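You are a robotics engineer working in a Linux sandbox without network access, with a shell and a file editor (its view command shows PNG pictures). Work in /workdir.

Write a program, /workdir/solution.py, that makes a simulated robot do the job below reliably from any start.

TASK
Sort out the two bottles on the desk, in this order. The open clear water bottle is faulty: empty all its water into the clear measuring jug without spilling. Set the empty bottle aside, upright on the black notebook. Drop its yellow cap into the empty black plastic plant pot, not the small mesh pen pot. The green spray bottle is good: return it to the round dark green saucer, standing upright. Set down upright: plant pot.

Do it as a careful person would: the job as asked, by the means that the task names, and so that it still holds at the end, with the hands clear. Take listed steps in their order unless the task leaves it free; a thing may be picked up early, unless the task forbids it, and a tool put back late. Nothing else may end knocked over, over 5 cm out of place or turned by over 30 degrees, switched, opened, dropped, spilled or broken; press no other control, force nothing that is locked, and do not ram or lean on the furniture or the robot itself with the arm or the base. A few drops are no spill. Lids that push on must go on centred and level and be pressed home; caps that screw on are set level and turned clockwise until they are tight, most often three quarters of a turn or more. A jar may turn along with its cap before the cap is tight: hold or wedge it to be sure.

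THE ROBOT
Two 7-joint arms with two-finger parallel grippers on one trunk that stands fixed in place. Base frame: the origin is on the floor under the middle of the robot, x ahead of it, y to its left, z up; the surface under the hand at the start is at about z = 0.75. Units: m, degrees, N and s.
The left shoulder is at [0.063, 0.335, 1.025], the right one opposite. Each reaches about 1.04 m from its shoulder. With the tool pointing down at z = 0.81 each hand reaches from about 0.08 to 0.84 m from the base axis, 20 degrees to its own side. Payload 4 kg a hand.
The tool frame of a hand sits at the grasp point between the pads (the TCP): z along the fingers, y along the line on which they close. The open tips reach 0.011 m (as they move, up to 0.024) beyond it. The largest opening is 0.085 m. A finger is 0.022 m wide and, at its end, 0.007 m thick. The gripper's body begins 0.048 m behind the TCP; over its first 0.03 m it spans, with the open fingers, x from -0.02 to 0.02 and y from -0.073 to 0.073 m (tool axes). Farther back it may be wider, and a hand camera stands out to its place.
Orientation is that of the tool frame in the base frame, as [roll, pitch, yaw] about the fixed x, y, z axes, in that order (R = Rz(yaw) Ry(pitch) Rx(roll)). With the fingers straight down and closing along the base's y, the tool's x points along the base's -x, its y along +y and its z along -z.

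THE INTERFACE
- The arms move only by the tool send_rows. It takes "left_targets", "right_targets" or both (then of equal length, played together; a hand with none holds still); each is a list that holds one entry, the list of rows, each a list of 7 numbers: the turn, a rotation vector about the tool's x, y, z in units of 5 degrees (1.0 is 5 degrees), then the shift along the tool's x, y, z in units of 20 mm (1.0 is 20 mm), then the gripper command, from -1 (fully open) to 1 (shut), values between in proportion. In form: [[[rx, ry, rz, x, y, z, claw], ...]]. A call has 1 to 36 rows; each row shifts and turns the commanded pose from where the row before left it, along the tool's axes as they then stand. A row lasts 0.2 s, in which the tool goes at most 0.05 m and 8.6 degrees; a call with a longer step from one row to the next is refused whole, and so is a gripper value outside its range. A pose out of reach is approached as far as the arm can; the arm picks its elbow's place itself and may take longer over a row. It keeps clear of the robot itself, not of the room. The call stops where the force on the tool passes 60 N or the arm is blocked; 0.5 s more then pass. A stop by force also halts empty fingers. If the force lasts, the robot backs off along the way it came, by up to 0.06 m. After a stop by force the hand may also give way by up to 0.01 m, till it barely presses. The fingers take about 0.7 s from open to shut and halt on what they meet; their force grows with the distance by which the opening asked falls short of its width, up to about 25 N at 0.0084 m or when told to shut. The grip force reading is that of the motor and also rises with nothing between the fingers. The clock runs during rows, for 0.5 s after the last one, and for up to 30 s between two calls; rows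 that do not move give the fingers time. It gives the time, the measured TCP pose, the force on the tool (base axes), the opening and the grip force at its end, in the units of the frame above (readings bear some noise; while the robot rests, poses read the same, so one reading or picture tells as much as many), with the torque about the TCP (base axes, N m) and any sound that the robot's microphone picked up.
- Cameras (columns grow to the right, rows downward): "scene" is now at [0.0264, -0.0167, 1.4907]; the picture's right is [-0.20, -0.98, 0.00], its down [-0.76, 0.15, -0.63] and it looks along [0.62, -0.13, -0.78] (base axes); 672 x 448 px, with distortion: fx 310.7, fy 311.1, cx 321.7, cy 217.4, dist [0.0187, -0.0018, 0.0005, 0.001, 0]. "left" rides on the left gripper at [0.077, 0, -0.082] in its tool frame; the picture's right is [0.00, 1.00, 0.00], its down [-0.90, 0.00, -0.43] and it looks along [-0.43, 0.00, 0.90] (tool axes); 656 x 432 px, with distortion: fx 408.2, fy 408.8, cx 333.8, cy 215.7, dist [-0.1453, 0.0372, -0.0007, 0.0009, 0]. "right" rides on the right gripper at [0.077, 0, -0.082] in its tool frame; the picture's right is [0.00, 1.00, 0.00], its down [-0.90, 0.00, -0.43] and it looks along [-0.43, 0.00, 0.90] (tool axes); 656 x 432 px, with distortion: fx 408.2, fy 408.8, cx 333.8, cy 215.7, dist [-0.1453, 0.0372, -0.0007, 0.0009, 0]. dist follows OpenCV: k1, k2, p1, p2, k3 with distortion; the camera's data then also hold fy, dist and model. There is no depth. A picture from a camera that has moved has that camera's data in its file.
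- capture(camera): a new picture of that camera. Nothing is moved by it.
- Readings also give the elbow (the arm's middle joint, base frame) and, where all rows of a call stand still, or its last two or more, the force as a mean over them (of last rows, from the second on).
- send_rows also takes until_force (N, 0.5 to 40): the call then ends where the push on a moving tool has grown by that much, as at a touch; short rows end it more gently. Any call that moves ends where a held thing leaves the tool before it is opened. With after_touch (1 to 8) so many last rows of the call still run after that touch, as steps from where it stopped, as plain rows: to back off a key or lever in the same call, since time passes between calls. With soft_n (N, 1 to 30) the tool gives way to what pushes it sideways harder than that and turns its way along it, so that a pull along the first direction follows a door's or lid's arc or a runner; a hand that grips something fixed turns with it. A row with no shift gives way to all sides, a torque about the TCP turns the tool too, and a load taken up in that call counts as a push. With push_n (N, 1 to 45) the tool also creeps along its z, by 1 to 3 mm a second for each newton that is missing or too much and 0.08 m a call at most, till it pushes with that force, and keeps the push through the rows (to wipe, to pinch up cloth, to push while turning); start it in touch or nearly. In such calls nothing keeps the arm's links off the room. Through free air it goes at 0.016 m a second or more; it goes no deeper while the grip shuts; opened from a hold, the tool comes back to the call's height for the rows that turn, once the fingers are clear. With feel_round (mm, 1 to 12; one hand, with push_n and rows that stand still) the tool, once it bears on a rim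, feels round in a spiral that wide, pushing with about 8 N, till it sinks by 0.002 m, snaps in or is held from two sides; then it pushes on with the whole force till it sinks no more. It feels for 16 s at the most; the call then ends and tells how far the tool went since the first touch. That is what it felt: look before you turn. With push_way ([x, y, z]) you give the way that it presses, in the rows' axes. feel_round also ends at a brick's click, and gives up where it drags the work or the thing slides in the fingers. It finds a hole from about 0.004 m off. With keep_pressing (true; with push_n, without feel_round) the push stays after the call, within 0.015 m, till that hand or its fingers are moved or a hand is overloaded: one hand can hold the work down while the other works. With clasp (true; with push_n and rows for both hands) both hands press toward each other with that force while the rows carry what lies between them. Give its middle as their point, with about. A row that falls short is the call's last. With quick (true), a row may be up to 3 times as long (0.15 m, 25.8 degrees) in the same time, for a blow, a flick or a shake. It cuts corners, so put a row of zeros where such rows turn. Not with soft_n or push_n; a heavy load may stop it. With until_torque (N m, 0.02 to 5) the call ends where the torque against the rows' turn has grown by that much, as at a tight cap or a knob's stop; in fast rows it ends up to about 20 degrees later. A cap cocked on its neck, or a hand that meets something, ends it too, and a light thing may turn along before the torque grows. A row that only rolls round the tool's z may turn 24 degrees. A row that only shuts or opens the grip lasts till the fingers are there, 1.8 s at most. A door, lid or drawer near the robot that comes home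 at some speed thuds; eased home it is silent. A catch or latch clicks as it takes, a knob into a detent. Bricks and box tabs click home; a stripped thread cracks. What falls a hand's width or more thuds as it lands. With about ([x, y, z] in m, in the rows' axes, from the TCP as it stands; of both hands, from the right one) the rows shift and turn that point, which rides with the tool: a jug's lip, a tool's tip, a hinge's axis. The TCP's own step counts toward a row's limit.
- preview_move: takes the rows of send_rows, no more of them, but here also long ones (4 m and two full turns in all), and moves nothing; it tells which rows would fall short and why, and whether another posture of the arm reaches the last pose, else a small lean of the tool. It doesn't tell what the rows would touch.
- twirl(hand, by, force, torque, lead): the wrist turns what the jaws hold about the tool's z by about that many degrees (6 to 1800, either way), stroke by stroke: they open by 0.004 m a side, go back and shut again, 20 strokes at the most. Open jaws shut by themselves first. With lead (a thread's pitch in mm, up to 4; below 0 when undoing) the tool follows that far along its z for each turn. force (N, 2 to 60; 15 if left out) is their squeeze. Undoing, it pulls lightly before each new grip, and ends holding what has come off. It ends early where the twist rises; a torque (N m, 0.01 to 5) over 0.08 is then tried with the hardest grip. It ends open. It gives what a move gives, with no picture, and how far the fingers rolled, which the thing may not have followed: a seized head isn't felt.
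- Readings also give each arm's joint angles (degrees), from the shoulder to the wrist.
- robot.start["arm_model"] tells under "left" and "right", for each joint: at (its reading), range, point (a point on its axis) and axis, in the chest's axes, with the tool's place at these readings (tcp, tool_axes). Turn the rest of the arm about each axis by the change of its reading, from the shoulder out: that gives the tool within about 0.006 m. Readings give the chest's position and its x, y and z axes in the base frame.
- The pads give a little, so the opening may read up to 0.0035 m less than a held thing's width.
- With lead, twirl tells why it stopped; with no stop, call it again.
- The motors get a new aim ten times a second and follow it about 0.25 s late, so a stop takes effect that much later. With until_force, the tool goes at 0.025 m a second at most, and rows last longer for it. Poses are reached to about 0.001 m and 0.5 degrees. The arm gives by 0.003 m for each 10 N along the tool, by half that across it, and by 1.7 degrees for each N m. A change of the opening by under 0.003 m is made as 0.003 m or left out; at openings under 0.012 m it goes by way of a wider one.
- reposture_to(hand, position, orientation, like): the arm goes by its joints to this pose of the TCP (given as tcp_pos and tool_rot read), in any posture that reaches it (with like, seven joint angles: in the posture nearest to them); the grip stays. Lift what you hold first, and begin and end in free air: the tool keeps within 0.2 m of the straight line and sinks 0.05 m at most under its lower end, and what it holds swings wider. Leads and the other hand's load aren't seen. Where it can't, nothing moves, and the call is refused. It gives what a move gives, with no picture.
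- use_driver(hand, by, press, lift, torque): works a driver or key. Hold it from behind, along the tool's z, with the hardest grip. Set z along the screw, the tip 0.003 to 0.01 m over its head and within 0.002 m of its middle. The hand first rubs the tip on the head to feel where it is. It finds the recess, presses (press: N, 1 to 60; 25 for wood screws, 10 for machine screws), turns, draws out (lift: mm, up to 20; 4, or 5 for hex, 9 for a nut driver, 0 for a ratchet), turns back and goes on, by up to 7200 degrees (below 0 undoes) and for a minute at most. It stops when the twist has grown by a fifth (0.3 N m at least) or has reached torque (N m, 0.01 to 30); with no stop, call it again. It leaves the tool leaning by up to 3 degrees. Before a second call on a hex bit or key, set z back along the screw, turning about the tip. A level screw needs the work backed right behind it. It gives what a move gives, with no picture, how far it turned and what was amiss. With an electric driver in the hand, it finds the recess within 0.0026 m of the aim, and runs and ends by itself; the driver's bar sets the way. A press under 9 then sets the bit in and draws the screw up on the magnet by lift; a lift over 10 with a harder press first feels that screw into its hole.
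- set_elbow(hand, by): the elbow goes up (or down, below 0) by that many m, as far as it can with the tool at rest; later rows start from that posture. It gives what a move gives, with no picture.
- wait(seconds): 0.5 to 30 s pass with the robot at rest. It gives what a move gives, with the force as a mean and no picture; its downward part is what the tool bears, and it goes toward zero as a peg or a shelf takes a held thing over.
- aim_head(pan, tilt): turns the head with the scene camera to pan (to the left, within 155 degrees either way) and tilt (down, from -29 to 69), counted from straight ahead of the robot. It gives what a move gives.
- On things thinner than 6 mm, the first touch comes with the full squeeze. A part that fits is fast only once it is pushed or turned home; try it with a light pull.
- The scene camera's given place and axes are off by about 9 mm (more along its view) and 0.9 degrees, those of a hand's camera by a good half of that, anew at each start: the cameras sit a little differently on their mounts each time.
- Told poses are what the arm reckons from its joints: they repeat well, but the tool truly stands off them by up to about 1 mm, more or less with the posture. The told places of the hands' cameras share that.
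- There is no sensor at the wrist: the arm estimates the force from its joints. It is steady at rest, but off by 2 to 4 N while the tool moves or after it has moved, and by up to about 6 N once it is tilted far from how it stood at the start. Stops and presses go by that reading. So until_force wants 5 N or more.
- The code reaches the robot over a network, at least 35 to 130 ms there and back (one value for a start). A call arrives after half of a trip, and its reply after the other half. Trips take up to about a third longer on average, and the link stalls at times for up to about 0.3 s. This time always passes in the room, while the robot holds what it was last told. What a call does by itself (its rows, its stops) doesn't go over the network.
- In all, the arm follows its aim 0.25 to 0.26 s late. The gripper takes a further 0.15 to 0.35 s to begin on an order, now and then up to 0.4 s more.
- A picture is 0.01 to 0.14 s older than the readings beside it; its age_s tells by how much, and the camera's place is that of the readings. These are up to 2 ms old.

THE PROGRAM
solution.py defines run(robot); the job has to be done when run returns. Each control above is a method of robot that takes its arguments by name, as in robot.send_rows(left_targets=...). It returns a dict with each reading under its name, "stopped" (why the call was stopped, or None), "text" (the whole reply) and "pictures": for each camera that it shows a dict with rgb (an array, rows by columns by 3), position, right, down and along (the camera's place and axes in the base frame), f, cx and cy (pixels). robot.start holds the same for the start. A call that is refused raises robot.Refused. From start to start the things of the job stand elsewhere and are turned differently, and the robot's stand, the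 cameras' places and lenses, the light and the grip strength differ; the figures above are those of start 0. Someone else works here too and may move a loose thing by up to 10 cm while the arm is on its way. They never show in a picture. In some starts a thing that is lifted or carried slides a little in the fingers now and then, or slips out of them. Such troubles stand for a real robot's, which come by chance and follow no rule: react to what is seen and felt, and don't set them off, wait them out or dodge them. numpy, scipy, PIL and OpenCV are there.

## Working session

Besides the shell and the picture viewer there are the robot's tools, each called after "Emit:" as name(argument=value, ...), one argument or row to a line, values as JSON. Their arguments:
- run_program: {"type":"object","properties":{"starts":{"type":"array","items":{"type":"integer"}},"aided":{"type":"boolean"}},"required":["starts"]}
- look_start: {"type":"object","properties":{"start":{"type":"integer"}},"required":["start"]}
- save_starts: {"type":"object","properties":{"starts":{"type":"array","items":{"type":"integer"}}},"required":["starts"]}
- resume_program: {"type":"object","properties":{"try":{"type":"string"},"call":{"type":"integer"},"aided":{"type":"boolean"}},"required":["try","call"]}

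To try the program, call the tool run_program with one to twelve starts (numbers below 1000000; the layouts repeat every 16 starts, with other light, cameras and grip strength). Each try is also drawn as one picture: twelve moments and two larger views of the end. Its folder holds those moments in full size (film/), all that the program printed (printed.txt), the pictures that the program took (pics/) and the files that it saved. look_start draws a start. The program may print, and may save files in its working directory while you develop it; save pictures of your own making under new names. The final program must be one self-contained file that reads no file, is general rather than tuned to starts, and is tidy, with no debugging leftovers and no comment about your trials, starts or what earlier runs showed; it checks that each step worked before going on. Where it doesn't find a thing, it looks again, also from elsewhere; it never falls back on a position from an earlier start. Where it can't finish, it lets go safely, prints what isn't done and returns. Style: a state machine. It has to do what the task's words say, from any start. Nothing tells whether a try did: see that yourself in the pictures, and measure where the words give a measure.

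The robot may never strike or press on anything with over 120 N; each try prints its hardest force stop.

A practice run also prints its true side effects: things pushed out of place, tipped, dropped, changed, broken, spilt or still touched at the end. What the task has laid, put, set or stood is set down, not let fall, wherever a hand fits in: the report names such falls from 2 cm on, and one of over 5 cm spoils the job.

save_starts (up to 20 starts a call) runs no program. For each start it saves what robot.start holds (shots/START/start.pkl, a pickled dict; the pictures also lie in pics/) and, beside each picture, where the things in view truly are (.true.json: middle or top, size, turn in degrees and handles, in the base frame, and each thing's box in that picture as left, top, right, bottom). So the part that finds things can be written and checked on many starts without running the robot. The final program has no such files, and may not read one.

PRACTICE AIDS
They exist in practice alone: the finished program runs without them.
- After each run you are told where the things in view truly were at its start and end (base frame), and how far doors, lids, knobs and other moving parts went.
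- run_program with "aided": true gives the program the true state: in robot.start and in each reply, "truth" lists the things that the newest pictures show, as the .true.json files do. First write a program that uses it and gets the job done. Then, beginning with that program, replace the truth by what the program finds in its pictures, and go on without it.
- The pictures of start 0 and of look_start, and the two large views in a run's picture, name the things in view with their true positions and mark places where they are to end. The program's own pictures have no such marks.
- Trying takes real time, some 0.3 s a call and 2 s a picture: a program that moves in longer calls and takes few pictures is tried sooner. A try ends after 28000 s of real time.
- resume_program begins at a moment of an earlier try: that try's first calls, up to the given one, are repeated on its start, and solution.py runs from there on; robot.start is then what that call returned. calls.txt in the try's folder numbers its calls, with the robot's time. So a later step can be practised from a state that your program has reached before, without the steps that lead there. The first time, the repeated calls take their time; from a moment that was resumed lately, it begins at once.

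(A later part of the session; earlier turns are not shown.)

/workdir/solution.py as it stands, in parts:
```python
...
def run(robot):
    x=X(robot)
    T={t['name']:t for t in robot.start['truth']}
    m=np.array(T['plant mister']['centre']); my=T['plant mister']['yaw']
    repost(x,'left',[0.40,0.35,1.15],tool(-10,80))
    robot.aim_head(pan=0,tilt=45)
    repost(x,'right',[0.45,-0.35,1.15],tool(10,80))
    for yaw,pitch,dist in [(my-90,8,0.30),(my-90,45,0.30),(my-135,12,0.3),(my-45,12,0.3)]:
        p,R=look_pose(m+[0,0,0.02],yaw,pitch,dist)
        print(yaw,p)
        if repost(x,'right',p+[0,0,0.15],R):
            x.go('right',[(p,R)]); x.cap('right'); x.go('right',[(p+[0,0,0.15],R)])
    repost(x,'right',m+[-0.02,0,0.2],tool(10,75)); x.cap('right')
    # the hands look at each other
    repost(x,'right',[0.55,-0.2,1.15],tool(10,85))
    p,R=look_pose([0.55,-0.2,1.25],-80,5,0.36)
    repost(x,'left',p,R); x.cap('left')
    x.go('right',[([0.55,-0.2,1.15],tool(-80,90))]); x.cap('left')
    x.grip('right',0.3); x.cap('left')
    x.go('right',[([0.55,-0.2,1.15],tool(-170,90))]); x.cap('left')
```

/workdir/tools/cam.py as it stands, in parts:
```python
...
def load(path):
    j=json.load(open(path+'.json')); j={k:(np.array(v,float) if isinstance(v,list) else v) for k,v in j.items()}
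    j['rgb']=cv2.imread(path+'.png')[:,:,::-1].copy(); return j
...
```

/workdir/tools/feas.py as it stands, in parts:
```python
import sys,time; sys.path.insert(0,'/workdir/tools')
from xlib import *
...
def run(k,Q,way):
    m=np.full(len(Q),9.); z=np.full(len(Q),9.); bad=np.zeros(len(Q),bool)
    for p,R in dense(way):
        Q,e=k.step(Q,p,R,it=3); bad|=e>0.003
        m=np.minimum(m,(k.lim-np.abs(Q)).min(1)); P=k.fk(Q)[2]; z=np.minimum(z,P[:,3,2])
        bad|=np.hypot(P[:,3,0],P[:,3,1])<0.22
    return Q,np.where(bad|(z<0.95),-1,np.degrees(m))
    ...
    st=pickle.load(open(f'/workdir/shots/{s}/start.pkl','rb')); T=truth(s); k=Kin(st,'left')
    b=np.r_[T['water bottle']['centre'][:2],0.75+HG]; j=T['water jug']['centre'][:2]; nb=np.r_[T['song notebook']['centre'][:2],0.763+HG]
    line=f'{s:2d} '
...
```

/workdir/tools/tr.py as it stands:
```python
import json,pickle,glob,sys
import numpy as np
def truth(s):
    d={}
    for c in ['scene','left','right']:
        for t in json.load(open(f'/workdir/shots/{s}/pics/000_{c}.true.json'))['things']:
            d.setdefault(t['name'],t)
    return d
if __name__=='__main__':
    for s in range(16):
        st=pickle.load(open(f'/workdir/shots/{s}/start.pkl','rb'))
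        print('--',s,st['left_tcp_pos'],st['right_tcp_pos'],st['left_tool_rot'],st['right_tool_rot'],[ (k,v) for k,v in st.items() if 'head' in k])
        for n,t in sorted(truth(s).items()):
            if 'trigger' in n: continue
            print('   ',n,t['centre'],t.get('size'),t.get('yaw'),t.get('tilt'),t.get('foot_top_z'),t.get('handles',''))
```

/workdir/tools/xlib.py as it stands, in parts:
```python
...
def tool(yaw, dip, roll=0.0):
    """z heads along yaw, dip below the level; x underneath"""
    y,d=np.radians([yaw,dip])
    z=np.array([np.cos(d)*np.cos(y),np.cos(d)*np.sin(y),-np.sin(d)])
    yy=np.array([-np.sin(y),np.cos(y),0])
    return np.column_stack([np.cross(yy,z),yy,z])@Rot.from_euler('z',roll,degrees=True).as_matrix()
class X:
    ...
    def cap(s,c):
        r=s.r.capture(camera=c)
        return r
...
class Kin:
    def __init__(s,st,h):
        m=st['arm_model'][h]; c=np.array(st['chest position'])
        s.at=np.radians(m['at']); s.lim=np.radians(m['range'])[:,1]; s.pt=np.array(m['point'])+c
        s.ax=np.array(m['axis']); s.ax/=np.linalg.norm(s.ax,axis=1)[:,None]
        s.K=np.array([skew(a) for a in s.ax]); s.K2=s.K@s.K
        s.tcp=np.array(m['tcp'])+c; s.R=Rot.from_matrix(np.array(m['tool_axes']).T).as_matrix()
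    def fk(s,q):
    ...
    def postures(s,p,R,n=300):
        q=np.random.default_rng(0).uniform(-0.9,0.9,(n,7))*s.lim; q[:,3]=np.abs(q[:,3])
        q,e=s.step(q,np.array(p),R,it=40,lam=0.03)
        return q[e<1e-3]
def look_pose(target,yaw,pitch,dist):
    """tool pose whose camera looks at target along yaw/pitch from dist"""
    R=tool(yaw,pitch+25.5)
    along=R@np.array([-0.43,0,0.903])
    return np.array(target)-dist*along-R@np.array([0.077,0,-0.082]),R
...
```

```bash
cd /workdir; cat > tools/feas3.py <<'E'
from feas import *
def pour(j,delta,sig,th):
    d=np.array([np.cos(np.radians(delta)),np.sin(np.radians(delta)),0])
    T=Rot.from_rotvec(np.cross(Z,d)*np.radians(th)).as_matrix()
    lip=np.r_[j,0.895+np.interp(th,[0,60,90,130],[0.13,0.11,0.07,0.04])]-d*np.interp(th,[0,60],[0.13,0.015])
    return lip-T@Z*(0.213-HG),T@tool(delta-sig,A)
if __name__=='__main__':
 for h in ('left','right'):
  M={}
  for s in (0,1,3,7,10,14,15):
    st=pickle.load(open(f'/workdir/shots/{s}/start.pkl','rb')); T=truth(s); k=Kin(st,h)
    j=T['water jug']['centre'][:2]
    for sig in (90,65,40,0,-40,-65,-90):
        for pp in range(-120,121,20):
            way=[pour(j,pp+sig,sig,t) for t in (0,30,60,90,130)]
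            Q=k.postures(*way[2],100); r=-1
            if len(Q):
                Q0,m0=run(k,Q,way[2::-1]); Q1,m1=run(k,Q,way[2:]); r=np.minimum(m0,m1).max()
            M.setdefault((sig,pp),[]).append(r)
  print(h,list(range(-120,121,20)))
  for sig in (90,65,40,0,-40,-65,-90):
    print(f'{sig:4d}',' '.join(f'{min(M[sig,pp]):3.0f}/{np.median(M[sig,pp]):3.0f}' for pp in range(-120,121,20)))
E
cd tools; time python3 feas3.py
```

```text
left [-120, -100, -80, -60, -40, -20, 0, 20, 40, 60, 80, 100, 120]
  90  -1/ -1   8/ 12   6/ 11  -1/ -1  -1/ -1  -1/ -1  -1/ -1  -1/ -1  -1/  9  -1/ 16  -1/ -1  -1/ -1  -1/ -1
  65  -1/ -1  -1/ -1  -1/  2  -1/ -1  -1/ -1  -1/  2  -1/ -1  -1/ -1  -1/  6  -1/  7  -1/ -1  -1/ -1  -1/ -1
  40  -1/ -1  -1/ -1  -1/ -1  -1/ -1  -1/ -1  -1/ -1   4/ 17  21/ 25   7/ 12  -1/  1  -1/ -1  -1/ -1  -1/ -1
   0  -1/ 16  -1/ 23  -1/  8  -1/ -1  -1/ -1  -1/ -1  -1/ -1  -1/  0   4/ 21  -1/ 18  -1/ -1  -1/ -1  -1/ -1
 -40  -1/  4   5/ 12  12/ 21   2/ 21  -1/ -1  -1/ -1  -1/ -1  -1/ -1  -1/ -1  -1/ -1  -1/ -1  -1/ -1  -1/ -1
 -65  -1/  7  11/ 15   0/  5  -1/  4   3/  7  -1/ -1  -1/ -1  -1/ -1  -1/ -1  -1/ -1  -1/ -1  -1/ -1  -1/ -1
 -90  -1/ 16  24/ 35  24/ 27   9/ 13  -1/  2  -1/ -1  -1/ -1  -1/  2  -1/ -1  -1/ -1  -1/ -1  -1/ -1  -1/ -1
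right [-120, -100, -80, -60, -40, -20, 0, 20, 40, 60, 80, 100, 120]
  90  -1/ -1  -1/ -1  -1/ -1  -1/ -1  -1/ -1  -1/ -1   3/  5   4/ 13  -1/ 14  13/ 24  26/ 38  -1/ 41  -1/ -1
  65  -1/ -1  -1/ -1  -1/ -1  -1/ -1  -1/ -1  -1/ -1  -1/ -1  -1/  3   7/ 17  13/ 29   9/ 28  15/ 29  -1/ -1
  40  -1/ -1  -1/ -1  -1/ -1  -1/ -1  -1/ -1  -1/ -1  -1/ -1  -1/ -1  -1/ -1   0/  2  25/ 26  19/ 25  -1/ -1
   0  -1/ -1  -1/ -1  -1/ -1  -1/ -1  -1/ -1  -1/ -1  -1/ -1  -1/ -1  -1/ -1  -1/ -1  -1/ -1  -1/ -1  -1/  2
 -40  -1/ -1  -1/ -1  -1/ -1  -1/ -1  -1/ -1  -1/ 16  23/ 31   7/ 30  -1/  6  -1/ -1  -1/ -1  -1/ -1  -1/ -1
 -65  -1/ -1  -1/ -1  -1/ -1  -1/ -1  -1/ -1  -1/ -1  -1/ -1  -1/ -1  -1/  6  -1/ 13  -1/  7  -1/ -1  -1/ -1
 -90  -1/ -1  -1/ -1  -1/ -1  -1/ -1  -1/ -1  -1/ 12  -1/  3  -1/ -1  -1/ -1  -1/  5   9/ 22  14/ 22  -1/  6
real	0m57.338s
user	0m57.079s
sys	0m0.076s
```

```bash
cd /workdir; cat > tools/feas4.py <<'E'
from feas import *
A=float(sys.argv[1]); HG=0.085
def pour(j,delta,sig,th):
    d=np.array([np.cos(np.radians(delta)),np.sin(np.radians(delta)),0])
    T=Rot.from_rotvec(np.cross(Z,d)*np.radians(th)).as_matrix()
    lip=np.r_[j,0.895+np.interp(th,[0,60,90,130],[0.13,0.10,0.06,0.04])]-d*np.interp(th,[0,60],[0.13,0.015])
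    return lip-T@Z*(0.213-HG),T@tool(delta-sig,A,180)
if __name__=='__main__':
 for h in ('left','right'):
  M={}
  for s in (0,1,3,7,10,14,15):
    st=pickle.load(open(f'/workdir/shots/{s}/start.pkl','rb')); T=truth(s); k=Kin(st,h)
    j=T['water jug']['centre'][:2]
    for sig in (90,65,40,0,-40,-65,-90):
        for pp in range(-120,121,20):
            way=[pour(j,pp+sig,sig,t) for t in (0,30,60,90,130)]
            Q=k.postures(*way[2],100); r=-1
            if len(Q):
                Q0,m0=run(k,Q,way[2::-1]); Q1,m1=run(k,Q,way[2:]); r=np.minimum(m0,m1).max()
            M.setdefault((sig,pp),[]).append(r)
  print(h,list(range(-120,121,20)))
  for sig in (90,65,40,0,-40,-65,-90):
    print(f'{sig:4d}',' '.join(f'{min(M[sig,pp]):3.0f}/{np.median(M[sig,pp]):3.0f}' for pp in range(-120,121,20)))
E
cd tools; time python3 feas4.py 25
```

```text
left [-120, -100, -80, -60, -40, -20, 0, 20, 40, 60, 80, 100, 120]
  90  -1/  9  24/ 29   5/ 11  -1/ -1  -1/ -1  -1/  0  -1/ -1  -1/  3  -1/ 11  -1/  9  -1/ -1  -1/ -1  -1/ -1
  65  -1/ -1  -1/ -1   4/ 10  -1/ -1  -1/ -1  -1/  1  -1/  5  -1/  3  -1/ 11  -1/  6  -1/ -1  -1/ -1  -1/ -1
  40  -1/ -1  -1/ -1  -1/ -1  -1/ -1  -1/ -1  -1/ -1   2/ 15  10/ 23  -1/ 11  -1/  3  -1/ -1  -1/ -1  -1/ -1
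   0  -1/ 14  -1/ 18  -1/  7  -1/ -1  -1/ -1  -1/ -1  -1/ -1  -1/  4   7/ 13  -1/ 15  -1/ -1  -1/ -1  -1/ -1
 -40  -1/  0   7/ 13  13/ 21   8/ 15  -1/  2  -1/ -1  -1/ -1  -1/ -1  -1/ -1  -1/ -1  -1/ -1  -1/ -1  -1/ -1
 -65  -1/  2  14/ 19   1/  6  -1/  2  -1/  5  -1/ -1  -1/ -1  -1/ -1  -1/ -1  -1/ -1  -1/ -1  -1/ -1  -1/ -1
 -90  -1/ 14  23/ 37  31/ 37  13/ 18   0/  5  -1/ -1  -1/ -1  -1/  0  -1/ -1  -1/ -1  -1/ -1  -1/ -1  -1/ -1
right [-120, -100, -80, -60, -40, -20, 0, 20, 40, 60, 80, 100, 120]
  90  -1/ -1  -1/ -1  -1/ -1  -1/ -1  -1/ -1  -1/ -1   1/  8   1/ 12   3/ 20  15/ 22  32/ 37  -1/ 49  -1/ -1
  65  -1/ -1  -1/ -1  -1/ -1  -1/ -1  -1/ -1  -1/ -1  -1/ -1  -1/  5   5/ 11  10/ 21   8/ 27  17/ 30  -1/ -1
  40  -1/ -1  -1/ -1  -1/ -1  -1/ -1  -1/ -1  -1/ -1  -1/ -1  -1/ -1  -1/ -1   3/  6  28/ 33  21/ 38  -1/ -1
   0  -1/ -1  -1/ -1  -1/ -1  -1/ -1  -1/ -1  -1/ -1  -1/ -1  -1/ -1  -1/ -1  -1/ -1  -1/ -1  -1/ -1  -1/  7
 -40  -1/ -1  -1/ -1  -1/ -1  -1/ -1  -1/ -1  -1/ 16  16/ 19   5/ 27  -1/  6  -1/ -1  -1/ -1  -1/ -1  -1/ -1
 -65  -1/ -1  -1/ -1  -1/ -1  -1/ -1  -1/ -1  -1/ 22   9/ 28  10/ 30  -1/ 21  -1/ 11   7/ 12  -1/ -1  -1/ -1
 -90  -1/ -1  -1/ -1  -1/ -1  -1/ -1  -1/ -1  -1/ 17  -1/ 13  10/ 23  -1/ 17  -1/ 19   8/ 21  24/ 33   3/ 25
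real	0m54.915s
user	0m54.651s
sys	0m0.086s
```

```bash
cd /workdir; mkdir -p src; cat > src/00_head.py <<'E'
"""Sorts out the two bottles on the desk.

The left hand empties the water bottle into the jug, stands it on the notebook
and drops its cap into the plant pot; the right hand stands the spray bottle on
the saucer. Things are found by fitting their shapes to the pictures, and every
move is tried on a model of the arm first. Job is the state machine on top.

Lengths are in metres and angles in degrees; joint vectors are in radians.
"""
from dataclasses import dataclass, replace

import cv2
import numpy as np
from scipy import ndimage, optimize
from scipy.spatial.transform import Rotation

DESK = 0.75
CLUTTER_TOP = DESK + 0.05       # the flat things lying about
CARRY_LEVEL = DESK + 0.115      # clear of the mug and the piano
UP = np.array([0.0, 0.0, 1.0])

BOTTLE_RADIUS, BOTTLE_HEIGHT, BOTTLE_RING = 0.032, 0.213, 0.198
JUG_RADIUS, JUG_HEIGHT = 0.059, 0.145
POT_RADIUS, POT_HEIGHT = 0.065, 0.12
CAP_RADIUS, CAP_HEIGHT = 0.016, 0.013
NOTEBOOK_HALF, NOTEBOOK_HEIGHT = (0.075, 0.105), 0.013
SPRAYER_HEIGHT, SPRAYER_HEAD_WIDTH = 0.225, 0.024
SAUCER_RADIUS, SAUCER_HEIGHT, SAUCER_FLOOR = 0.097, 0.019, 0.007


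class Setback(Exception):
    """A step did not work out; the state machine decides what follows."""


@dataclass
class Thing:
    """Where a thing stands: the foot of its axis, and its turn about it."""
    foot: np.ndarray
    yaw: float = 0.0
    score: float = 1.0


E
cat > src/10_geom.py <<'E'
# ---------------------------------------------------------------- geometry

def heading(yaw):
    """The level unit vector at that bearing."""
    yaw = np.radians(yaw)
    return np.stack([np.cos(yaw), np.sin(yaw), np.zeros_like(yaw)], axis=-1)


def bearing(vector):
    return float(np.degrees(np.arctan2(vector[1], vector[0])))


def apart(a, b):
    """The level distance between two points."""
    return float(np.hypot(a[0] - b[0], a[1] - b[1]))


def angle_between(a, b):
    cosine = a @ b / (np.linalg.norm(a) * np.linalg.norm(b))
    return float(np.degrees(np.arccos(np.clip(cosine, -1, 1))))


def turn(axis, angle):
    return Rotation.from_rotvec(np.asarray(axis) * np.radians(angle)).as_matrix()


def tool_axes(yaw, dip, flipped=False):
    """Fingers along a bearing, dipping below the level, with level jaws.

    The hand's camera is underneath, or on top if flipped.
    """
    z = np.cos(np.radians(dip)) * heading(yaw) - np.sin(np.radians(dip)) * UP
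    y = heading(yaw + (-90 if flipped else 90))
    return np.column_stack([np.cross(y, z), y, z])


def between(start, end, step, turn_step):
    """Evenly spaced poses after start up to end; both may be stacks of poses."""
    (p0, r0), (p1, r1) = start, end
    twist = Rotation.from_matrix(np.swapaxes(r0, -1, -2) @ r1).as_rotvec()
    count = max(np.linalg.norm(p1 - p0, axis=-1).max() / step,
                np.degrees(np.linalg.norm(twist, axis=-1).max()) / turn_step)
    count = max(1, int(np.ceil(count)))
    return [(p0 + (p1 - p0) * share, r0 @ Rotation.from_rotvec(twist * share).as_matrix())
            for share in np.arange(1, count + 1) / count]


def raised(pose, height):
    return pose[0] + height * UP, pose[1]


def backed(pose, distance):
    """The pose drawn back along the fingers."""
    return pose[0] - distance * pose[1][:, 2], pose[1]


def placed(balls, position, axes):
    """Balls (x, y, z, radius) of a frame, in the base frame; takes stacks of poses."""
    centres = position[..., None, :] + balls[:, :3] @ np.swapaxes(axes, -1, -2)
    radii = np.broadcast_to(balls[:, 3:], centres.shape[:-1] + (1,))
    return np.concatenate([centres, radii], axis=-1)


E
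cat > src/20_plan.py <<'E'
# ---------------------------------------------------------------- planning

CAMERA_PLACE = np.array([0.077, 0.0, -0.082])
CAMERA_LEAN = 25.5
FULL_GAP = 0.085


def hand_balls(gap):
    """The gripper with its camera as balls in the tool frame."""
    balls = [(0.081, 0, -0.097, 0.021), (0.063, 0, -0.153, 0.02), (-0.043, 0, -0.1, 0.023)]
    balls += [(0, 0, -depth, 0.042) for depth in (0.12, 0.16, 0.2, 0.24)]
    for side in (-1, 1):
        balls += [(0, side * (gap / 2 + 0.004), 0.004, 0.011),
                  (0, side * (gap / 2 + 0.012), -0.028, 0.02),
                  (0, side * (0.04 + gap / 6), -0.07, 0.021),
                  (0, side * 0.018, -0.072, 0.024),
                  (0.063, side * 0.03, -0.153, 0.02)]
    return np.array(balls, float)


class ArmModel:
    """An arm's kinematics, for many postures at once."""

    COMFORT = np.radians([15, 12, 15, 5, 15, 10, 15])   # wanted slack to each joint's ends

    def __init__(self, model, chest):
        self.zero = np.radians(model["at"])
        self.low, self.high = np.radians(model["range"]).T
        self.low[3] = np.radians(8)     # a straight elbow is singular
        self.axes = np.array(model["axis"], float)
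        self.axes /= np.linalg.norm(self.axes, axis=1, keepdims=True)
        self.skew = np.cross(np.eye(3), self.axes[:, None])
        points = np.vstack([model["point"], model["tcp"]]) + chest
        self.base, self.links = points[0], np.diff(points, axis=0)
        self.tool = Rotation.from_matrix(np.transpose(model["tool_axes"])).as_matrix()

    def forward(self, q):
        """The tool's position and axes, and each joint's point and axis."""
        angle = (q - self.zero)[..., None, None]
        turns = np.eye(3) + np.sin(angle) * self.skew + (1 - np.cos(angle)) * (self.skew @ self.skew)
        points, axes = np.empty(q.shape + (3,)), np.empty(q.shape + (3,))
        at, frame = self.base, np.eye(3)
        for joint in range(7):
            frame = frame @ turns[:, joint]
            points[:, joint], axes[:, joint] = at, frame @ self.axes[joint]
            at = at + frame @ self.links[joint]
        return at, frame @ self.tool, points, axes

    def follow(self, q, position, axes, rounds=2, damping=0.01):
        """Goes to a pose by the least joint motion, as the arm does; also tells the miss."""
        for _ in range(rounds):
            at, frame, points, joint_axes = self.forward(q)
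            twist = Rotation.from_matrix(axes @ np.swapaxes(frame, 1, 2)).as_rotvec()
            error = np.hstack([position - at, twist])
            columns = np.concatenate([np.cross(joint_axes, at[:, None] - points), joint_axes], axis=2)
            normal = np.swapaxes(columns, 1, 2) @ columns + damping ** 2 * np.eye(6)
            change = (columns @ np.linalg.solve(normal, error[..., None]))[..., 0]
            change /= np.maximum(1, np.abs(change).max(axis=1, keepdims=True) / 0.5)
            q = np.clip(q + change, self.low, self.high)
        return q, np.linalg.norm(error, axis=1)

    def postures(self, poses, near, seeds):
        """Assorted postures that reach the poses, each with the number of its pose."""
        which = np.repeat(np.arange(len(poses)), seeds)
        q = np.random.default_rng(0).uniform(0.85 * self.low, 0.85 * self.high, (len(which), 7))
        q[::3] = near + 0.4 * (q[::3] - near)
        q[::seeds] = near
        position, axes = (np.array(part)[which] for part in zip(*poses))
        q, miss = self.follow(q, position, axes, rounds=30, damping=0.03)
        return q[miss < 0.001], which[miss < 0.001]

    def slack(self, q):
        """How far the tightest joint is from its end, 1 being comfortable."""
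        return (np.minimum(q - self.low, self.high - q) / self.COMFORT).min(axis=1)

    @staticmethod
    def link_balls(points):
        """Upper arm, forearm and wrist as balls."""
        shoulder, elbow, wrist = points[:, 1:2], points[:, 3:4], points[:, 5:6]
        share = np.linspace(0.25, 1, 4)[:, None]
        centres = np.concatenate([shoulder + share * (elbow - shoulder), elbow + share * (wrist - elbow)], axis=1)
        return np.concatenate([centres, np.full(centres.shape[:2] + (1,), 0.055)], axis=2)


@dataclass
class Space:
    """What a moving arm has to keep clear of, and the shape of its hand."""
    columns: np.ndarray         # upright cylinders: x, y, radius, top
    others: np.ndarray          # balls of the robot's other arm
    hand: np.ndarray            # balls in the tool frame
    load: np.ndarray            # balls of the held thing in the tool frame
    floor: float = CLUTTER_TOP
    wanted: float = 0.025       # the clearance that counts as comfortable

    BOUNDS = np.array([[-0.3, -0.9], [1.0, 0.9]])
    TRUNK = np.array([[0.0, 0.0, 0.14, 1.6]])

    @staticmethod
    def _from_columns(balls, columns):
        offset = balls[:, :, None, :2] - columns[:, :2]
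        across = np.hypot(offset[..., 0], offset[..., 1]) - columns[:, 2]
        above = balls[:, :, None, 2] - columns[:, 3]
        distance = np.where((across > 0) & (above > 0), np.hypot(across, above), np.maximum(across, above))
        return (distance - balls[:, :, None, 3]).min(axis=(1, 2), initial=1.0)

    def room(self, position, axes, points):
        """The least clearance of each posture, 1 being comfortable."""
        hand, links = placed(self.hand, position, axes), ArmModel.link_balls(points)
        near = np.concatenate([hand, placed(self.load, position, axes)], axis=1)
        close = np.minimum(self._from_columns(near, self.columns),
                           (hand[..., 2] - hand[..., 3]).min(axis=1) - self.floor + self.wanted / 2)
        coarse = np.concatenate([links, near[:, ::3]], axis=1)
        gaps = np.linalg.norm(coarse[:, :, None, :3] - self.others[:, :3], axis=3)
        wide = np.min([(gaps - coarse[:, :, None, 3] - self.others[:, 3]).min(axis=(1, 2)) - 0.02,
                       self._from_columns(links, self.columns),
                       self._from_columns(coarse, self.TRUNK),
                       links[..., 2].min(axis=1) - 0.055 - CLUTTER_TOP,
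                       (coarse[..., :2] - self.BOUNDS[0]).min(axis=(1, 2)),
                       (self.BOUNDS[1] - coarse[..., :2]).min(axis=(1, 2))], axis=0)
        return np.minimum(close / self.wanted, wide / 0.06)

    def lift_needed(self, pose, margin):
        """How far the pose has to rise to pass above everything, floor included."""
        balls = placed(np.vstack([self.hand, self.load]), *pose)
        reach = balls[:, 3:] + margin
        across = np.linalg.norm(balls[:, None, :2] - self.columns[:, :2], axis=2) - self.columns[:, 2]
        rise = self.columns[:, 3] + np.sqrt(np.maximum(reach ** 2 - np.maximum(across, 0) ** 2, 0))
        over = np.where(across < reach, rise, -np.inf).max(axis=1, initial=-np.inf)
        return float((np.maximum(over, self.floor + balls[:, 3]) - balls[:, 2]).max())


@dataclass
class Way:
    """One way to do a stage: the poses to pass, and how unwelcome it is."""
    poses: list
    cost: float = 0.0
    label: object = None


class Search:
    """Beam search through stages of ways, played on the arm's model."""

    WIDTH = 48

    def __init__(self, arm, q):
        self.arm = arm
        self.q = q[None]
        self.ease = np.ones(1)      # the least slack or clearance met so far
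        self.cost = np.zeros(1)
        self.story = [[]]           # (way, posture at its end) for each stage

    def swing(self, ways, space, seeds=40):
        """A stage in which the joints go straight to any posture at a way's only pose."""
        start = self.q[0]
        q, which = self.arm.postures([way.poses[0] for way in ways], start, seeds)
        ease = self.arm.slack(q)
        if len(q):
            for share in np.linspace(0, 1, 13)[1:]:
                ease = np.minimum(ease, space.room(*self.arm.forward(start + share * (q - start))[:3]))
        travel = np.abs(q - start).max(axis=1, initial=0)
        return self._keep(ways, np.zeros(len(q), int), which, q, ease, 0.06 * travel, 12 * self.WIDTH)

    def glide(self, ways, space, onward=None):
        """A stage of straight tool moves; onward(last way, way) says which may follow which."""
        pairs = [(parent, number) for parent, story in enumerate(self.story) for number, way in enumerate(ways)
                 if onward is None or onward(story[-1][0], way)]
        parents, which = np.array(pairs, int).reshape(-1, 2).T
        q, ease, travel = self.q[parents], np.ones(len(pairs)), np.zeros(len(pairs))
        pose = self.arm.forward(q)[:2]
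        for key in zip(*(way.poses for way in ways)) if pairs else ():
            end = tuple(np.array(part)[which] for part in zip(*key))
            for position, axes in between(pose, end, 0.04, 10):
                moved, _ = self.arm.follow(q, position, axes)
                at, frame, points, _ = self.arm.forward(moved)
                jump = np.abs(moved - q).max(axis=1)
                astray = np.linalg.norm(at - position, axis=1) + 0.1 * np.abs(frame - axes).max(axis=(1, 2))
                ease = np.min([ease, self.arm.slack(moved), space.room(at, frame, points),
                               2 - astray / 0.002, 3 - jump / 0.25], axis=0)
                q, travel = moved, travel + jump
            pose = end
        return self._keep(ways, parents, which, q, ease, 0.02 * travel, self.WIDTH)

    def _keep(self, ways, parents, which, q, ease, cost, width):
        ease = np.minimum(ease, self.ease[parents])
        cost = cost + self.cost[parents] + np.array([way.cost for way in ways])[which]
        order = np.argsort(cost - ease)
        order = order[ease[order] > 0.05]
        _, first = np.unique(np.c_[which[order], np.round(q[order] / 0.35)], axis=0, return_index=True)
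        order = order[np.sort(first)[:width]]
        if not len(order):
            raise Setback("there is no clear way for the arm")
        self.story = [self.story[parents[i]] + [(ways[which[i]], q[i])] for i in order]
        self.q, self.ease, self.cost = q[order], ease[order], cost[order]
        return self

    def best(self):
        return self.story[0]


E
cat > tools/feas5.py <<'E'
import sys,time,pickle; sys.path.insert(0,'/workdir/tools')
for f in ('00_head','10_geom','20_plan'): exec(open(f'/workdir/src/{f}.py').read())
from tr import truth
np.set_printoptions(precision=0,suppress=True,linewidth=190)
FL=int(sys.argv[1]); A=float(sys.argv[2]); HG=float(sys.argv[3])
def world(s):
    T=truth(s); g=lambda n:np.r_[T[n]['centre'][:2],DESK]
    W={k:Thing(g(n),T[n]['yaw']) for k,n in dict(bottle='water bottle',jug='water jug',notebook='song notebook',pot='plastic plant pot',sprayer='plant mister',saucer='plant saucer').items()}
    W['jug'].foot-=0.0165*heading(W['jug'].yaw); W['sprayer'].foot+=0.0095*heading(W['sprayer'].yaw); return W
def cols(W,names):
    c=[]
    for n in names:
        t=W[n]
        if n=='bottle': c+=[(*t.foot[:2],0.032,DESK+0.213)]
        if n=='pot': c+=[(*t.foot[:2],0.067,DESK+0.12)]
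        if n=='sprayer': c+=[(*t.foot[:2],0.05,DESK+0.225)]
        if n=='jug': c+=[(*t.foot[:2],0.063,DESK+0.145),(*(t.foot+0.083*heading(t.yaw))[:2],0.024,DESK+0.142)]
    return np.array(c)
far=np.array([[0.06,-0.335,1.0,0.06],[0.1,-0.5,1.3,0.06],[0.4,-0.6,1.2,0.06]])
for s in range(16):
    st=pickle.load(open(f'/workdir/shots/{s}/start.pkl','rb')); W=world(s); arm=ArmModel(st['arm_model']['left'],np.array(st['chest position']))
    t0=time.time()
    q0=np.radians(st['left_joint angles'])
    none=np.zeros((0,4)); b=W['bottle'].foot
    free=Space(cols(W,['bottle','pot','sprayer','jug']),far,hand_balls(0.085),none)
    ys=range(-60,41,10)
    G={y:(b+HG*UP-0.005*heading(y),tool_axes(y,A,FL)) for y in ys}
    R=tool_axes(0,A,FL); foot=R.T@(0.005*heading(0)-HG*UP); ax=R.T@UP
    load=np.array([[*(foot+h*ax),r] for h,r in [(0.02,.035),(0.055,.034),(0.09,.034),(0.125,.033),(0.16,.024),(0.185,.016),(0.203,.016)]])
    try:
        S=Search(arm,q0).swing([Way([(backed(G[y],0.12)[0]+0.12*UP,tool_axes(y,45,FL))],label=y) for y in ys],free)
        sp=replace(free,columns=cols(W,['pot','sprayer','jug']))
        S.glide([Way([backed(G[y],0.12),G[y],raised(G[y],0.17)],label=y) for y in ys],sp,lambda a,b:a.label==b.label)
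        e1=S.ease[0]
        sp=replace(sp,load=load,floor=CARRY_LEVEL,hand=hand_balls(0.064))
        ways=[]
        for y in range(-120,61,15):
          for side in (-90,90):
            d=heading(y+side); P=[]
            for th in (0,30,55,70,90,110,130):
                Rr=turn(np.cross(UP,d),th)@tool_axes(y,A,FL)
                lip=W['jug'].foot+UP*(0.145+0.03)-d*np.interp(th,[0,55],[0.12,0.015])
                p=(lip-Rr@(foot+0.213*ax),Rr); P.append(raised(p,max(0,sp.lift_needed(p,0.025))))
            P[0]=(np.r_[P[0][0][:2],DESK+HG+0.17],P[0][1])
            ways.append(Way(P+P[-2::-2][:-1]+[P[0]],label=(y,side)))
        S.glide(ways,sp); e2=S.ease[0]
        sp=replace(sp,floor=CLUTTER_TOP)
        ways=[]
        for y in range(-90,31,15):
            Rr=tool_axes(y,A,FL); p=(W['notebook'].foot+0.013*UP-Rr@foot,Rr)
            ways.append(Way([raised(p,0.157),p,backed(p,0.09),raised(backed(p,0.09),0.15)],label=y))
        S.glide(ways,replace(sp,load=none,hand=hand_balls(0.085)))
        B=S.best()
        print(s,f'{e1:.2f} {e2:.2f} {S.ease[0]:.2f} cost {S.cost[0]:.2f}',[w.label for w,q in B],*[np.degrees(q) for w,q in B[1:]],f'{time.time()-t0:.1f}s')
    except Setback as e: print(s,'fail',len(S.best()))
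E
cd tools; python3 feas5.py 0 30 0.105 > /tmp/a.txt & python3 feas5.py 1 25 0.085 > /tmp/b.txt; wait; cat /tmp/a.txt /tmp/b.txt
```

```text
0 0.99 0.74 0.68 cost 0.45 [10, 10, (-60, -90), -60] [  42.   47.  -39.   80.  -89.  -81. -116.] [ -53.   57.  -77.   98.    8.   26. -120.] [ -54.   64.  -78.   66.    9.   56. -112.] 1.5s
1 0.99 0.74 0.74 cost 0.24 [-50, -50, (-60, 90), -45] [ 18.  51. -61.  89. 116.  35.  95.] [-39.  41. -94. 139. 140.  26.  75.] [-54.  47. -54.  82. 153. -39.  83.] 1.2s
2 0.99 0.63 0.52 cost 0.25 [-60, -60, (-45, 90), -45] [ 34.  32. -13.  99.  49. -13. 145.] [ 41.   6.  10. 141.  26. -29. 163.] [ -3.  30.  20.  94.  97. -61. 113.] 1.1s
3 0.99 0.65 0.65 cost 0.29 [-10, -10, (30, 90), 30] [ 39.  51. -35.  68.  96.  58.  83.] [ 56.  67. -25.  27.  82.  95.  85.] [ 12.  37. -25.  84.  86.  60.  74.] 0.9s
4 fail 2
5 0.99 0.60 0.60 cost 0.30 [-20, -20, (60, 90), 15] [ 42.  44. -34.  83.  99.  53.  74.] [ 46.  57. -19.  48.  68. 108.  61.] [  2.  16. -23. 118. 103.  37.  58.] 1.2s
6 0.99 0.74 0.74 cost 0.28 [-20, -20, (45, 90), 30] [ 49.  47. -23.  72.  90.  47.  82.] [47. 52. -9. 58. 66. 89. 68.] [21. 39. -7. 77. 76. 51. 80.] 1.4s
7 fail 1
8 0.99 0.74 0.68 cost 0.26 [-60, -60, (-45, 90), -60] [ 38.  43. -20.  79.  51.   1. 145.] [ 67.  15.  26. 130.  16. -24. 162.] [ -6.  43.  23.  71. 102. -79. 108.] 1.1s
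9 0.99 0.74 0.74 cost 0.32 [-40, -40, (30, 90), -30] [ 45.  44. -31.  81. 102.  34.  82.] [ 52.  53. -15.  57.  72.  85.  71.] [-35.  42. -46.  86. 152. -13.  66.] 0.9s
10 0.23 0.14 0.14 cost 0.45 [-60, -60, (-105, 90), -60] [-19.  44. -79. 123. -46. -25. -96.] [-60.  48. -69. 106. -17.  67. -73.] [-46.  52. -54.  72. -22.  52. -95.] 0.4s
11 0.99 0.74 0.74 cost 0.27 [-10, -10, (30, 90), 30] [ 43.  52. -22.  61.  86.  49.  89.] [ 48.  50. -10.  63.  71.  78.  72.] [20. 35. -4. 84. 77. 48. 77.] 1.8s
12 0.99 0.74 0.74 cost 0.31 [-10, -10, (45, 90), 0] [ 46.  57. -33.  55.  92.  60.  89.] [ 48.  70. -21.  21.  80.  99.  86.] [ -1.  28. -28. 100. 106.  28.  71.] 1.0s
13 fail 1
14 0.99 0.58 0.58 cost 0.24 [-50, -50, (-105, 90), -60] [ 37.  45. -45.  87. 111.  35.  83.] [-33.  49. -70. 105. 159. -44.  96.] [-48.  50. -56.  78. 157. -47.  84.] 0.6s
15 0.99 0.74 0.74 cost 0.31 [20, 20, (45, 90), -30] [ 44.  49. -31.  71.  85.  84.  66.] [ 45.  66. -21.  29.  78.  97.  82.] [-43.  39. -54.  96. 150.  -8.  69.] 1.2s
0 0.81 0.35 0.35 cost 0.42 [10, 10, (15, -90), 15] [  46.   48.  -33.   84.   95.   81. -123.] [  16.   20.  -32.  142.  109.   66. -154.] [   4.   27.  -26.  115.  116.   49. -134.] 1.3s
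1 1.00 0.84 0.84 cost 0.36 [-50, -50, (-60, -90), -45] [ 42.  39. -12.  95. -15. -20.  20.] [-45.  48. -61. 111. 114. -18. -52.] [-51.  46. -41.  87. 128. -41. -72.] 1.1s
2 1.00 0.74 0.74 cost 0.34 [-60, -60, (45, 90), 0] [ 10.  46. -50. 104. -17. -22.  50.] [  47.   55.  -21.   64. -103.  -98.   57.] [ -2.  25. -27. 120. -44. -38.  38.] 0.9s
3 1.00 0.67 0.67 cost 0.34 [0, 0, (-15, 90), 30] [ 47.  57. -29.  62. -82. -67.  74.] [ 44.  39. -28. 101. -71. -58.  52.] [ 19.  39. -15.  90. -87. -58.  61.] 0.7s
4 fail 1
5 1.00 0.76 0.76 cost 0.38 [-50, -50, (-120, -90), -75] [ 51.  37.   8. 100.  18. -22. -19.] [  -2.   63.  -17.   44.  135. -101.  -67.] [-34.  56. -10.  51. 125. -93. -70.] 1.1s
6 1.00 0.67 0.67 cost 0.28 [-60, -60, (-15, 90), 0] [ 16.  52. -46.  86. -27. -12.  62.] [ 20.  30. -43. 127. -57. -61.  40.] [-16.  35. -33. 104. -40. -29.  49.] 1.3s
7 fail 1
8 1.00 0.89 0.89 cost 0.31 [-60, -60, (-45, 90), -60] [ 33.  47. -28.  84. -12. -12.  33.] [ 21.  24. -31. 134. -14. -41.  20.] [ -48.   86. -108.   74.   53.   54.   40.] 0.9s
9 1.00 0.67 0.67 cost 0.27 [-60, -60, (-30, 90), -30] [ 30.  47. -37.  88. -28. -18.  52.] [ 25.  29. -35. 126. -43. -49.  36.] [-43.  52. -61.  92.  19.   1.  30.] 1.0s
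10 fail 1
11 1.00 0.87 0.87 cost 0.34 [0, 0, (0, 90), 15] [ 40.  64. -46.  54. -70. -72.  82.] [ 25.  45. -47. 103. -70. -75.  54.] [-11.  38. -42. 102. -62. -52.  60.] 1.7s
12 1.00 0.82 0.82 cost 0.33 [-50, -50, (15, 90), 0] [ 24.  50. -32.  80. -33. -13.  56.] [ 51.  46.  -9.  80. -97. -66.  60.] [ 11.  29. -11. 108. -46. -30.  38.] 1.3s
13 fail 1
14 1.00 0.66 0.66 cost 0.28 [-60, -60, (-45, 90), 0] [ 46.  41. -17.  94. -13. -19.  23.] [ 42.  23. -15. 131. -19. -40.  16.] [ 25.  21.   5. 123. -36. -31.  21.] 0.7s
15 1.00 0.67 0.67 cost 0.33 [10, 10, (-15, 90), 0] [ 39.  48. -37.  86. -81. -80.  57.] [ 23.  35. -38. 115. -57. -56.  46.] [ -9.  31. -34. 111. -45. -36.  47.] 1.4s
```

```bash
cd /workdir; cat tools/xlib.py > solution.py; cat >> solution.py <<'E'
def repost(x,h,p,R,f=repost):
    import io,contextlib
    with contextlib.redirect_stdout(io.StringIO()): return f(x,h,p,R)
def run(robot):
    x=X(robot)
    for tgt,yaw,pitch,dist in [([0,0,1.1],150,20,0.7),([0,0,1.3],165,-5,0.6)]:
        p,R=look_pose(tgt,yaw,pitch,dist)
        R=R; 
        ok=repost(x,'right',p,R); print(p,ok)
        if ok: x.cap('right')
    robot.aim_head(pan=120,tilt=40); x.cap('scene')
    robot.aim_head(pan=-120,tilt=40); x.cap('scene')
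    robot.aim_head(pan=60,tilt=30); x.cap('scene')
    robot.aim_head(pan=-60,tilt=30); x.cap('scene')
E
```

```text
(no output)
```

Emit:
run_program(
  starts=[13],
  aided=true,
)

```text
start 13: the program ran to its end; ended at 12 s after 8 calls; force stops 0; side effects: none; picture: runs/004_start13/film.png
truly, at the start (base frame, m): water bottle middle [0.426, -0.038, 0.856], turned -119.0 degrees; water jug middle [0.536, 0.122, 0.822], turned -62.0 degrees; song notebook middle [0.734, 0.329, 0.756], turned -5.0 degrees; lid middle [0.57, 0.47, 0.756], turned -90.0 degrees; plastic plant pot middle [0.442, 0.421, 0.81], turned 171.0 degrees; plant mister middle [0.724, -0.336, 0.862], turned -22.0 degrees; plant saucer middle [0.525, -0.237, 0.76], turned -110.0 degrees
truly, at the end (base frame, m): water bottle middle [0.426, -0.038, 0.856], turned -119.0 degrees; water jug middle [0.536, 0.122, 0.822], turned -62.0 degrees; song notebook middle [0.734, 0.329, 0.756], turned -5.0 degrees; lid middle [0.57, 0.47, 0.756], turned -90.0 degrees; plastic plant pot middle [0.442, 0.421, 0.81], turned 171.0 degrees; plant mister middle [0.724, -0.336, 0.862], turned -22.0 degrees; plant saucer middle [0.525, -0.237, 0.76], turned -110.0 degrees
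[ 0.47227681 -0.27266914  1.3353554 ] False
[ 0.4772344  -0.12787457  1.29148769] False
```

```bash
cd /workdir; python3 - <<'E'
import glob,cv2,numpy as np
fs=sorted(glob.glob('runs/004*/pics/*.png'))[3:]
ims=[cv2.resize(cv2.imread(f)[::-1,::-1] if 'right' in f else cv2.imread(f),(510,340)) for f in fs]
while len(ims)<6: ims.append(ims[0]*0)
cv2.imwrite('view/b.jpg',np.vstack([np.hstack(ims[:3]),np.hstack(ims[3:])]),[1,92])
E
```

```text
(no output)
```

View /workdir/view/b.jpg

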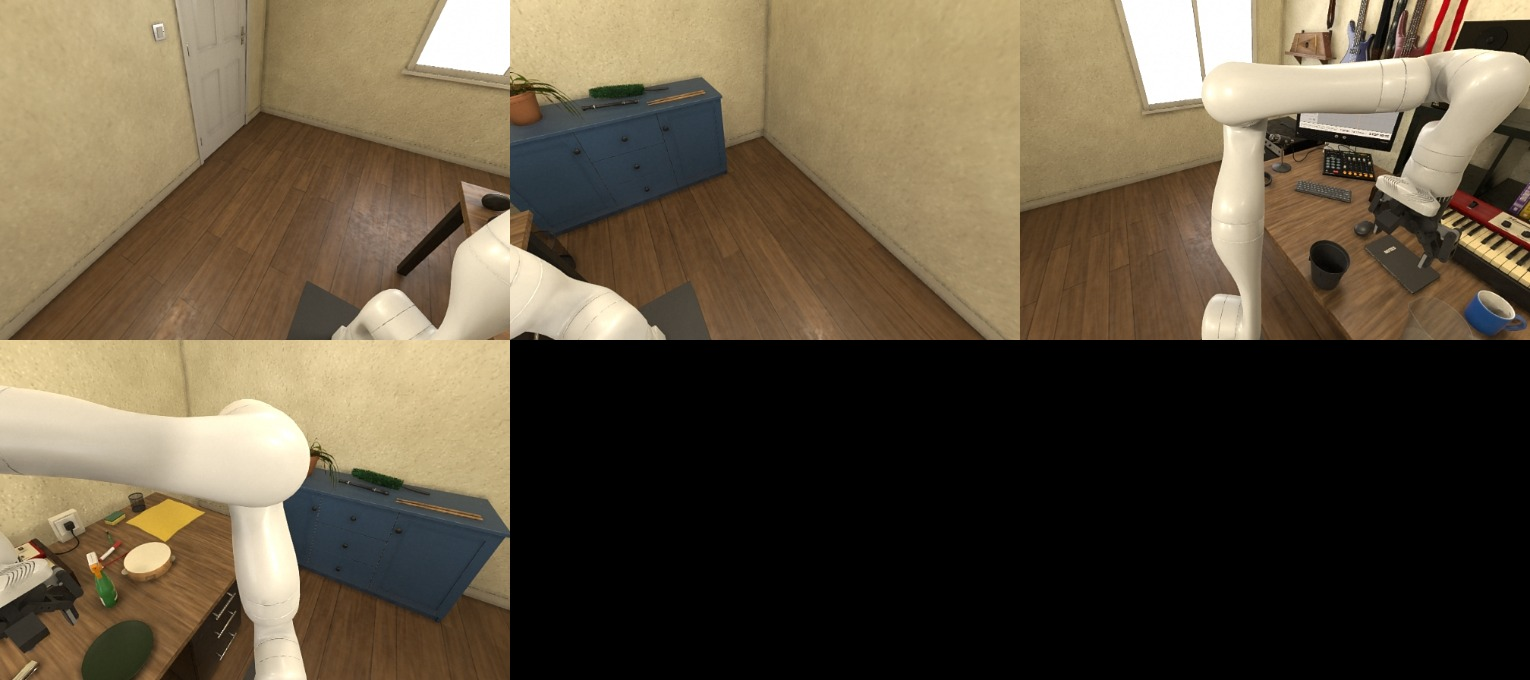

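```bash
cd /workdir; sed -i 's/TRUNK = np.array(\[\[0.0, 0.0, 0.14, 1.6\]\])/TRUNK = np.array([[0.0, 0.0, 0.08, 1.6]])/' src/20_plan.py; cd tools; python3 - <<'E'
s=open('feas5.py').read()
s=s.replace("ys=range(-60,41,10)","ys=range(-100,41,10)")
s=s.replace("Way([(backed(G[y],0.12)[0]+0.12*UP,tool_axes(y,45,FL))],label=y)","Way([(backed(G[y],0.07)[0]+0.14*UP,tool_axes(y,65,FL))],label=y)")
s=s.replace("Way([backed(G[y],0.12),G[y],raised(G[y],0.17)],label=y)","Way([raised(backed(G[y],0.06),0.05),G[y],raised(G[y],0.17)],label=y)")
s=s.replace("S.glide(ways,replace(sp,load=none,hand=hand_balls(0.085)))","S.glide(ways,replace(sp,load=none,hand=hand_balls(0.085)))")
s=s.replace("except Setback as e: print(s,'fail',len(S.best()))","except Setback as e: print(s,'fail',len(S.best()),S.ease[:3]*100)")
s=s.replace("S=Search(arm,q0).swing(","S=Search(arm,q0); S.swing(")
open('feas5.py','w').write(s)
E
python3 feas5.py 0 30 0.105 > /tmp/a.txt & python3 feas5.py 1 25 0.085 > /tmp/b.txt; wait; cut -c1-100 /tmp/a.txt /tmp/b.txt
```

```text
0 0.99 0.74 0.43 cost 0.22 [10, 10, (-60, 90), -60] [ 36.  52. -54.  80. 100.  91.  65.] [-55.  43. 
1 0.99 0.74 0.74 cost 0.24 [-10, -10, (-60, 90), -45] [ 43.  60. -59.  67. 110.  81.  81.] [-39.  44
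2 0.99 0.74 0.40 cost 0.20 [-20, -20, (15, -90), 0] [ 51.  38. -21.  90.  95.  48.  68.] [ 35.  10. 
3 0.99 0.74 0.74 cost 0.27 [0, 0, (15, 90), 30] [ 52.  53. -15.  58.  79.  60.  84.] [59. 52. -7. 59
4 0.99 0.74 0.40 cost 0.22 [20, 20, (15, -90), 15] [ 63.  39. -18.  87.  71.  85.  54.] [ 37.  15. -
5 0.99 0.74 0.74 cost 0.28 [-10, -10, (60, 90), 15] [ 54.  45. -21.  75.  87.  58.  75.] [ 50.  56. 
6 0.99 0.74 0.74 cost 0.27 [-10, -10, (30, 90), 30] [ 59.  50. -10.  63.  77.  53.  84.] [56. 42.  4
7 0.99 0.74 0.39 cost 0.23 [30, 30, (15, -90), 0] [ 66.  39. -12.  85.  63.  88.  52.] [ 36.   5.  -
8 0.99 0.74 0.66 cost 0.38 [-50, -50, (-60, -90), -60] [ 22.  78. -98.  79. -51. -64. -59.] [ -36.  
9 0.99 0.74 0.74 cost 0.29 [-20, -20, (30, 90), -30] [ 57.  50. -26.  66.  89.  57.  82.] [ 53.  53.
10 0.99 0.74 0.12 cost 0.29 [-20, -20, (60, 90), -15] [ 30.  28. -47. 118. 106.  59.  54.] [ 38.  53
11 0.99 0.74 0.74 cost 0.29 [-20, -20, (45, 90), 30] [ 33.  51. -33.  69.  96.  42.  90.] [ 45.  63.
12 0.99 0.74 0.74 cost 0.29 [-20, -20, (15, 90), 0] [ 47.  49. -16.  66.  84.  39.  90.] [55. 43. -1
13 0.99 0.52 0.52 cost 0.32 [40, 40, (45, 90), 15] [ 67.  44. -12.  75.  58.  99.  50.] [51. 47. -4.
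14 0.99 0.74 0.74 cost 0.27 [-30, -30, (15, 90), 30] [ 64.  43. -14.  78.  87.  43.  78.] [66. 47. -
15 0.99 0.74 0.74 cost 0.30 [40, 40, (45, 90), -30] [ 52.  62. -28.  40.  82. 102.  72.] [ 45.  66. 
0 1.00 0.86 0.86 cost 0.45 [-10, -10, (30, 90), -60] [ 59.  35.   1. 104. -76. -44.  45.] [  61.   4
1 1.00 0.83 0.83 cost 0.35 [-50, -50, (-60, -90), -45] [ 38.  40. -20.  95. -22. -21.  31.] [-51.  6
2 1.00 0.90 0.86 cost 0.41 [-20, -20, (45, 90), -45] [ 46.  43. -32.  94. -70. -58.  57.] [  47.   5
3 1.00 0.67 0.67 cost 0.36 [0, 0, (-15, 90), 30] [ 43.  59. -39.  62. -76. -72.  75.] [ 37.  43. -40
4 0.63 0.63 0.63 cost 0.34 [20, 20, (-15, 90), 15] [ 55.  47. -35.  89. -97. -97.  45.] [ 32.  32. -
5 1.00 0.76 0.76 cost 0.39 [-40, -40, (-120, -90), -75] [ 66.  38.  21.  99.  -7. -19.  -8.] [  -4. 
6 1.00 0.67 0.67 cost 0.30 [-70, -70, (-30, 90), 0] [ 10.  57. -52.  81.  14.   1.  33.] [ 18.  21. 
7 0.87 0.33 0.33 cost 0.35 [-20, -20, (30, -90), 0] [ 51.  22. -18. 132. -61. -55.  29.] [ 48.  19. 
8 1.00 0.90 0.90 cost 0.33 [-60, -60, (-30, 90), -60] [ 30.  48. -33.  84. -22. -13.  46.] [ 38.  27
9 1.00 0.67 0.67 cost 0.30 [-70, -70, (-30, 90), -30] [ 22.  51. -44.  85.  -5.  -7.  41.] [ 31.  27
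10 1.00 0.88 0.88 cost 0.39 [-60, -60, (-120, -90), -75] [  6.  27. -33. 128.  27. -33.   0.] [ -11.
11 1.00 0.90 0.90 cost 0.35 [-10, -10, (0, 90), 15] [ 31.  63. -55.  66. -61. -67.  82.] [ 21.  49. 
12 1.00 0.92 0.92 cost 0.39 [-20, -20, (30, 90), 0] [ 39.  55. -35.  71. -71. -50.  76.] [ 45.  58. 
13 0.71 0.67 0.67 cost 0.30 [-70, -70, (-105, 90), -60] [-29.  47. -76. 132.   2. -19.  51.] [-57.  
14 1.00 0.72 0.72 cost 0.30 [-70, -70, (-60, 90), -15] [ 36.  43. -25.  92.  23. -15.  -1.] [ 21.  2
15 1.00 0.67 0.67 cost 0.34 [0, 0, (0, 90), 0] [ 33.  45. -39.  96. -74. -72.  56.] [ 31.  41. -35. 
```

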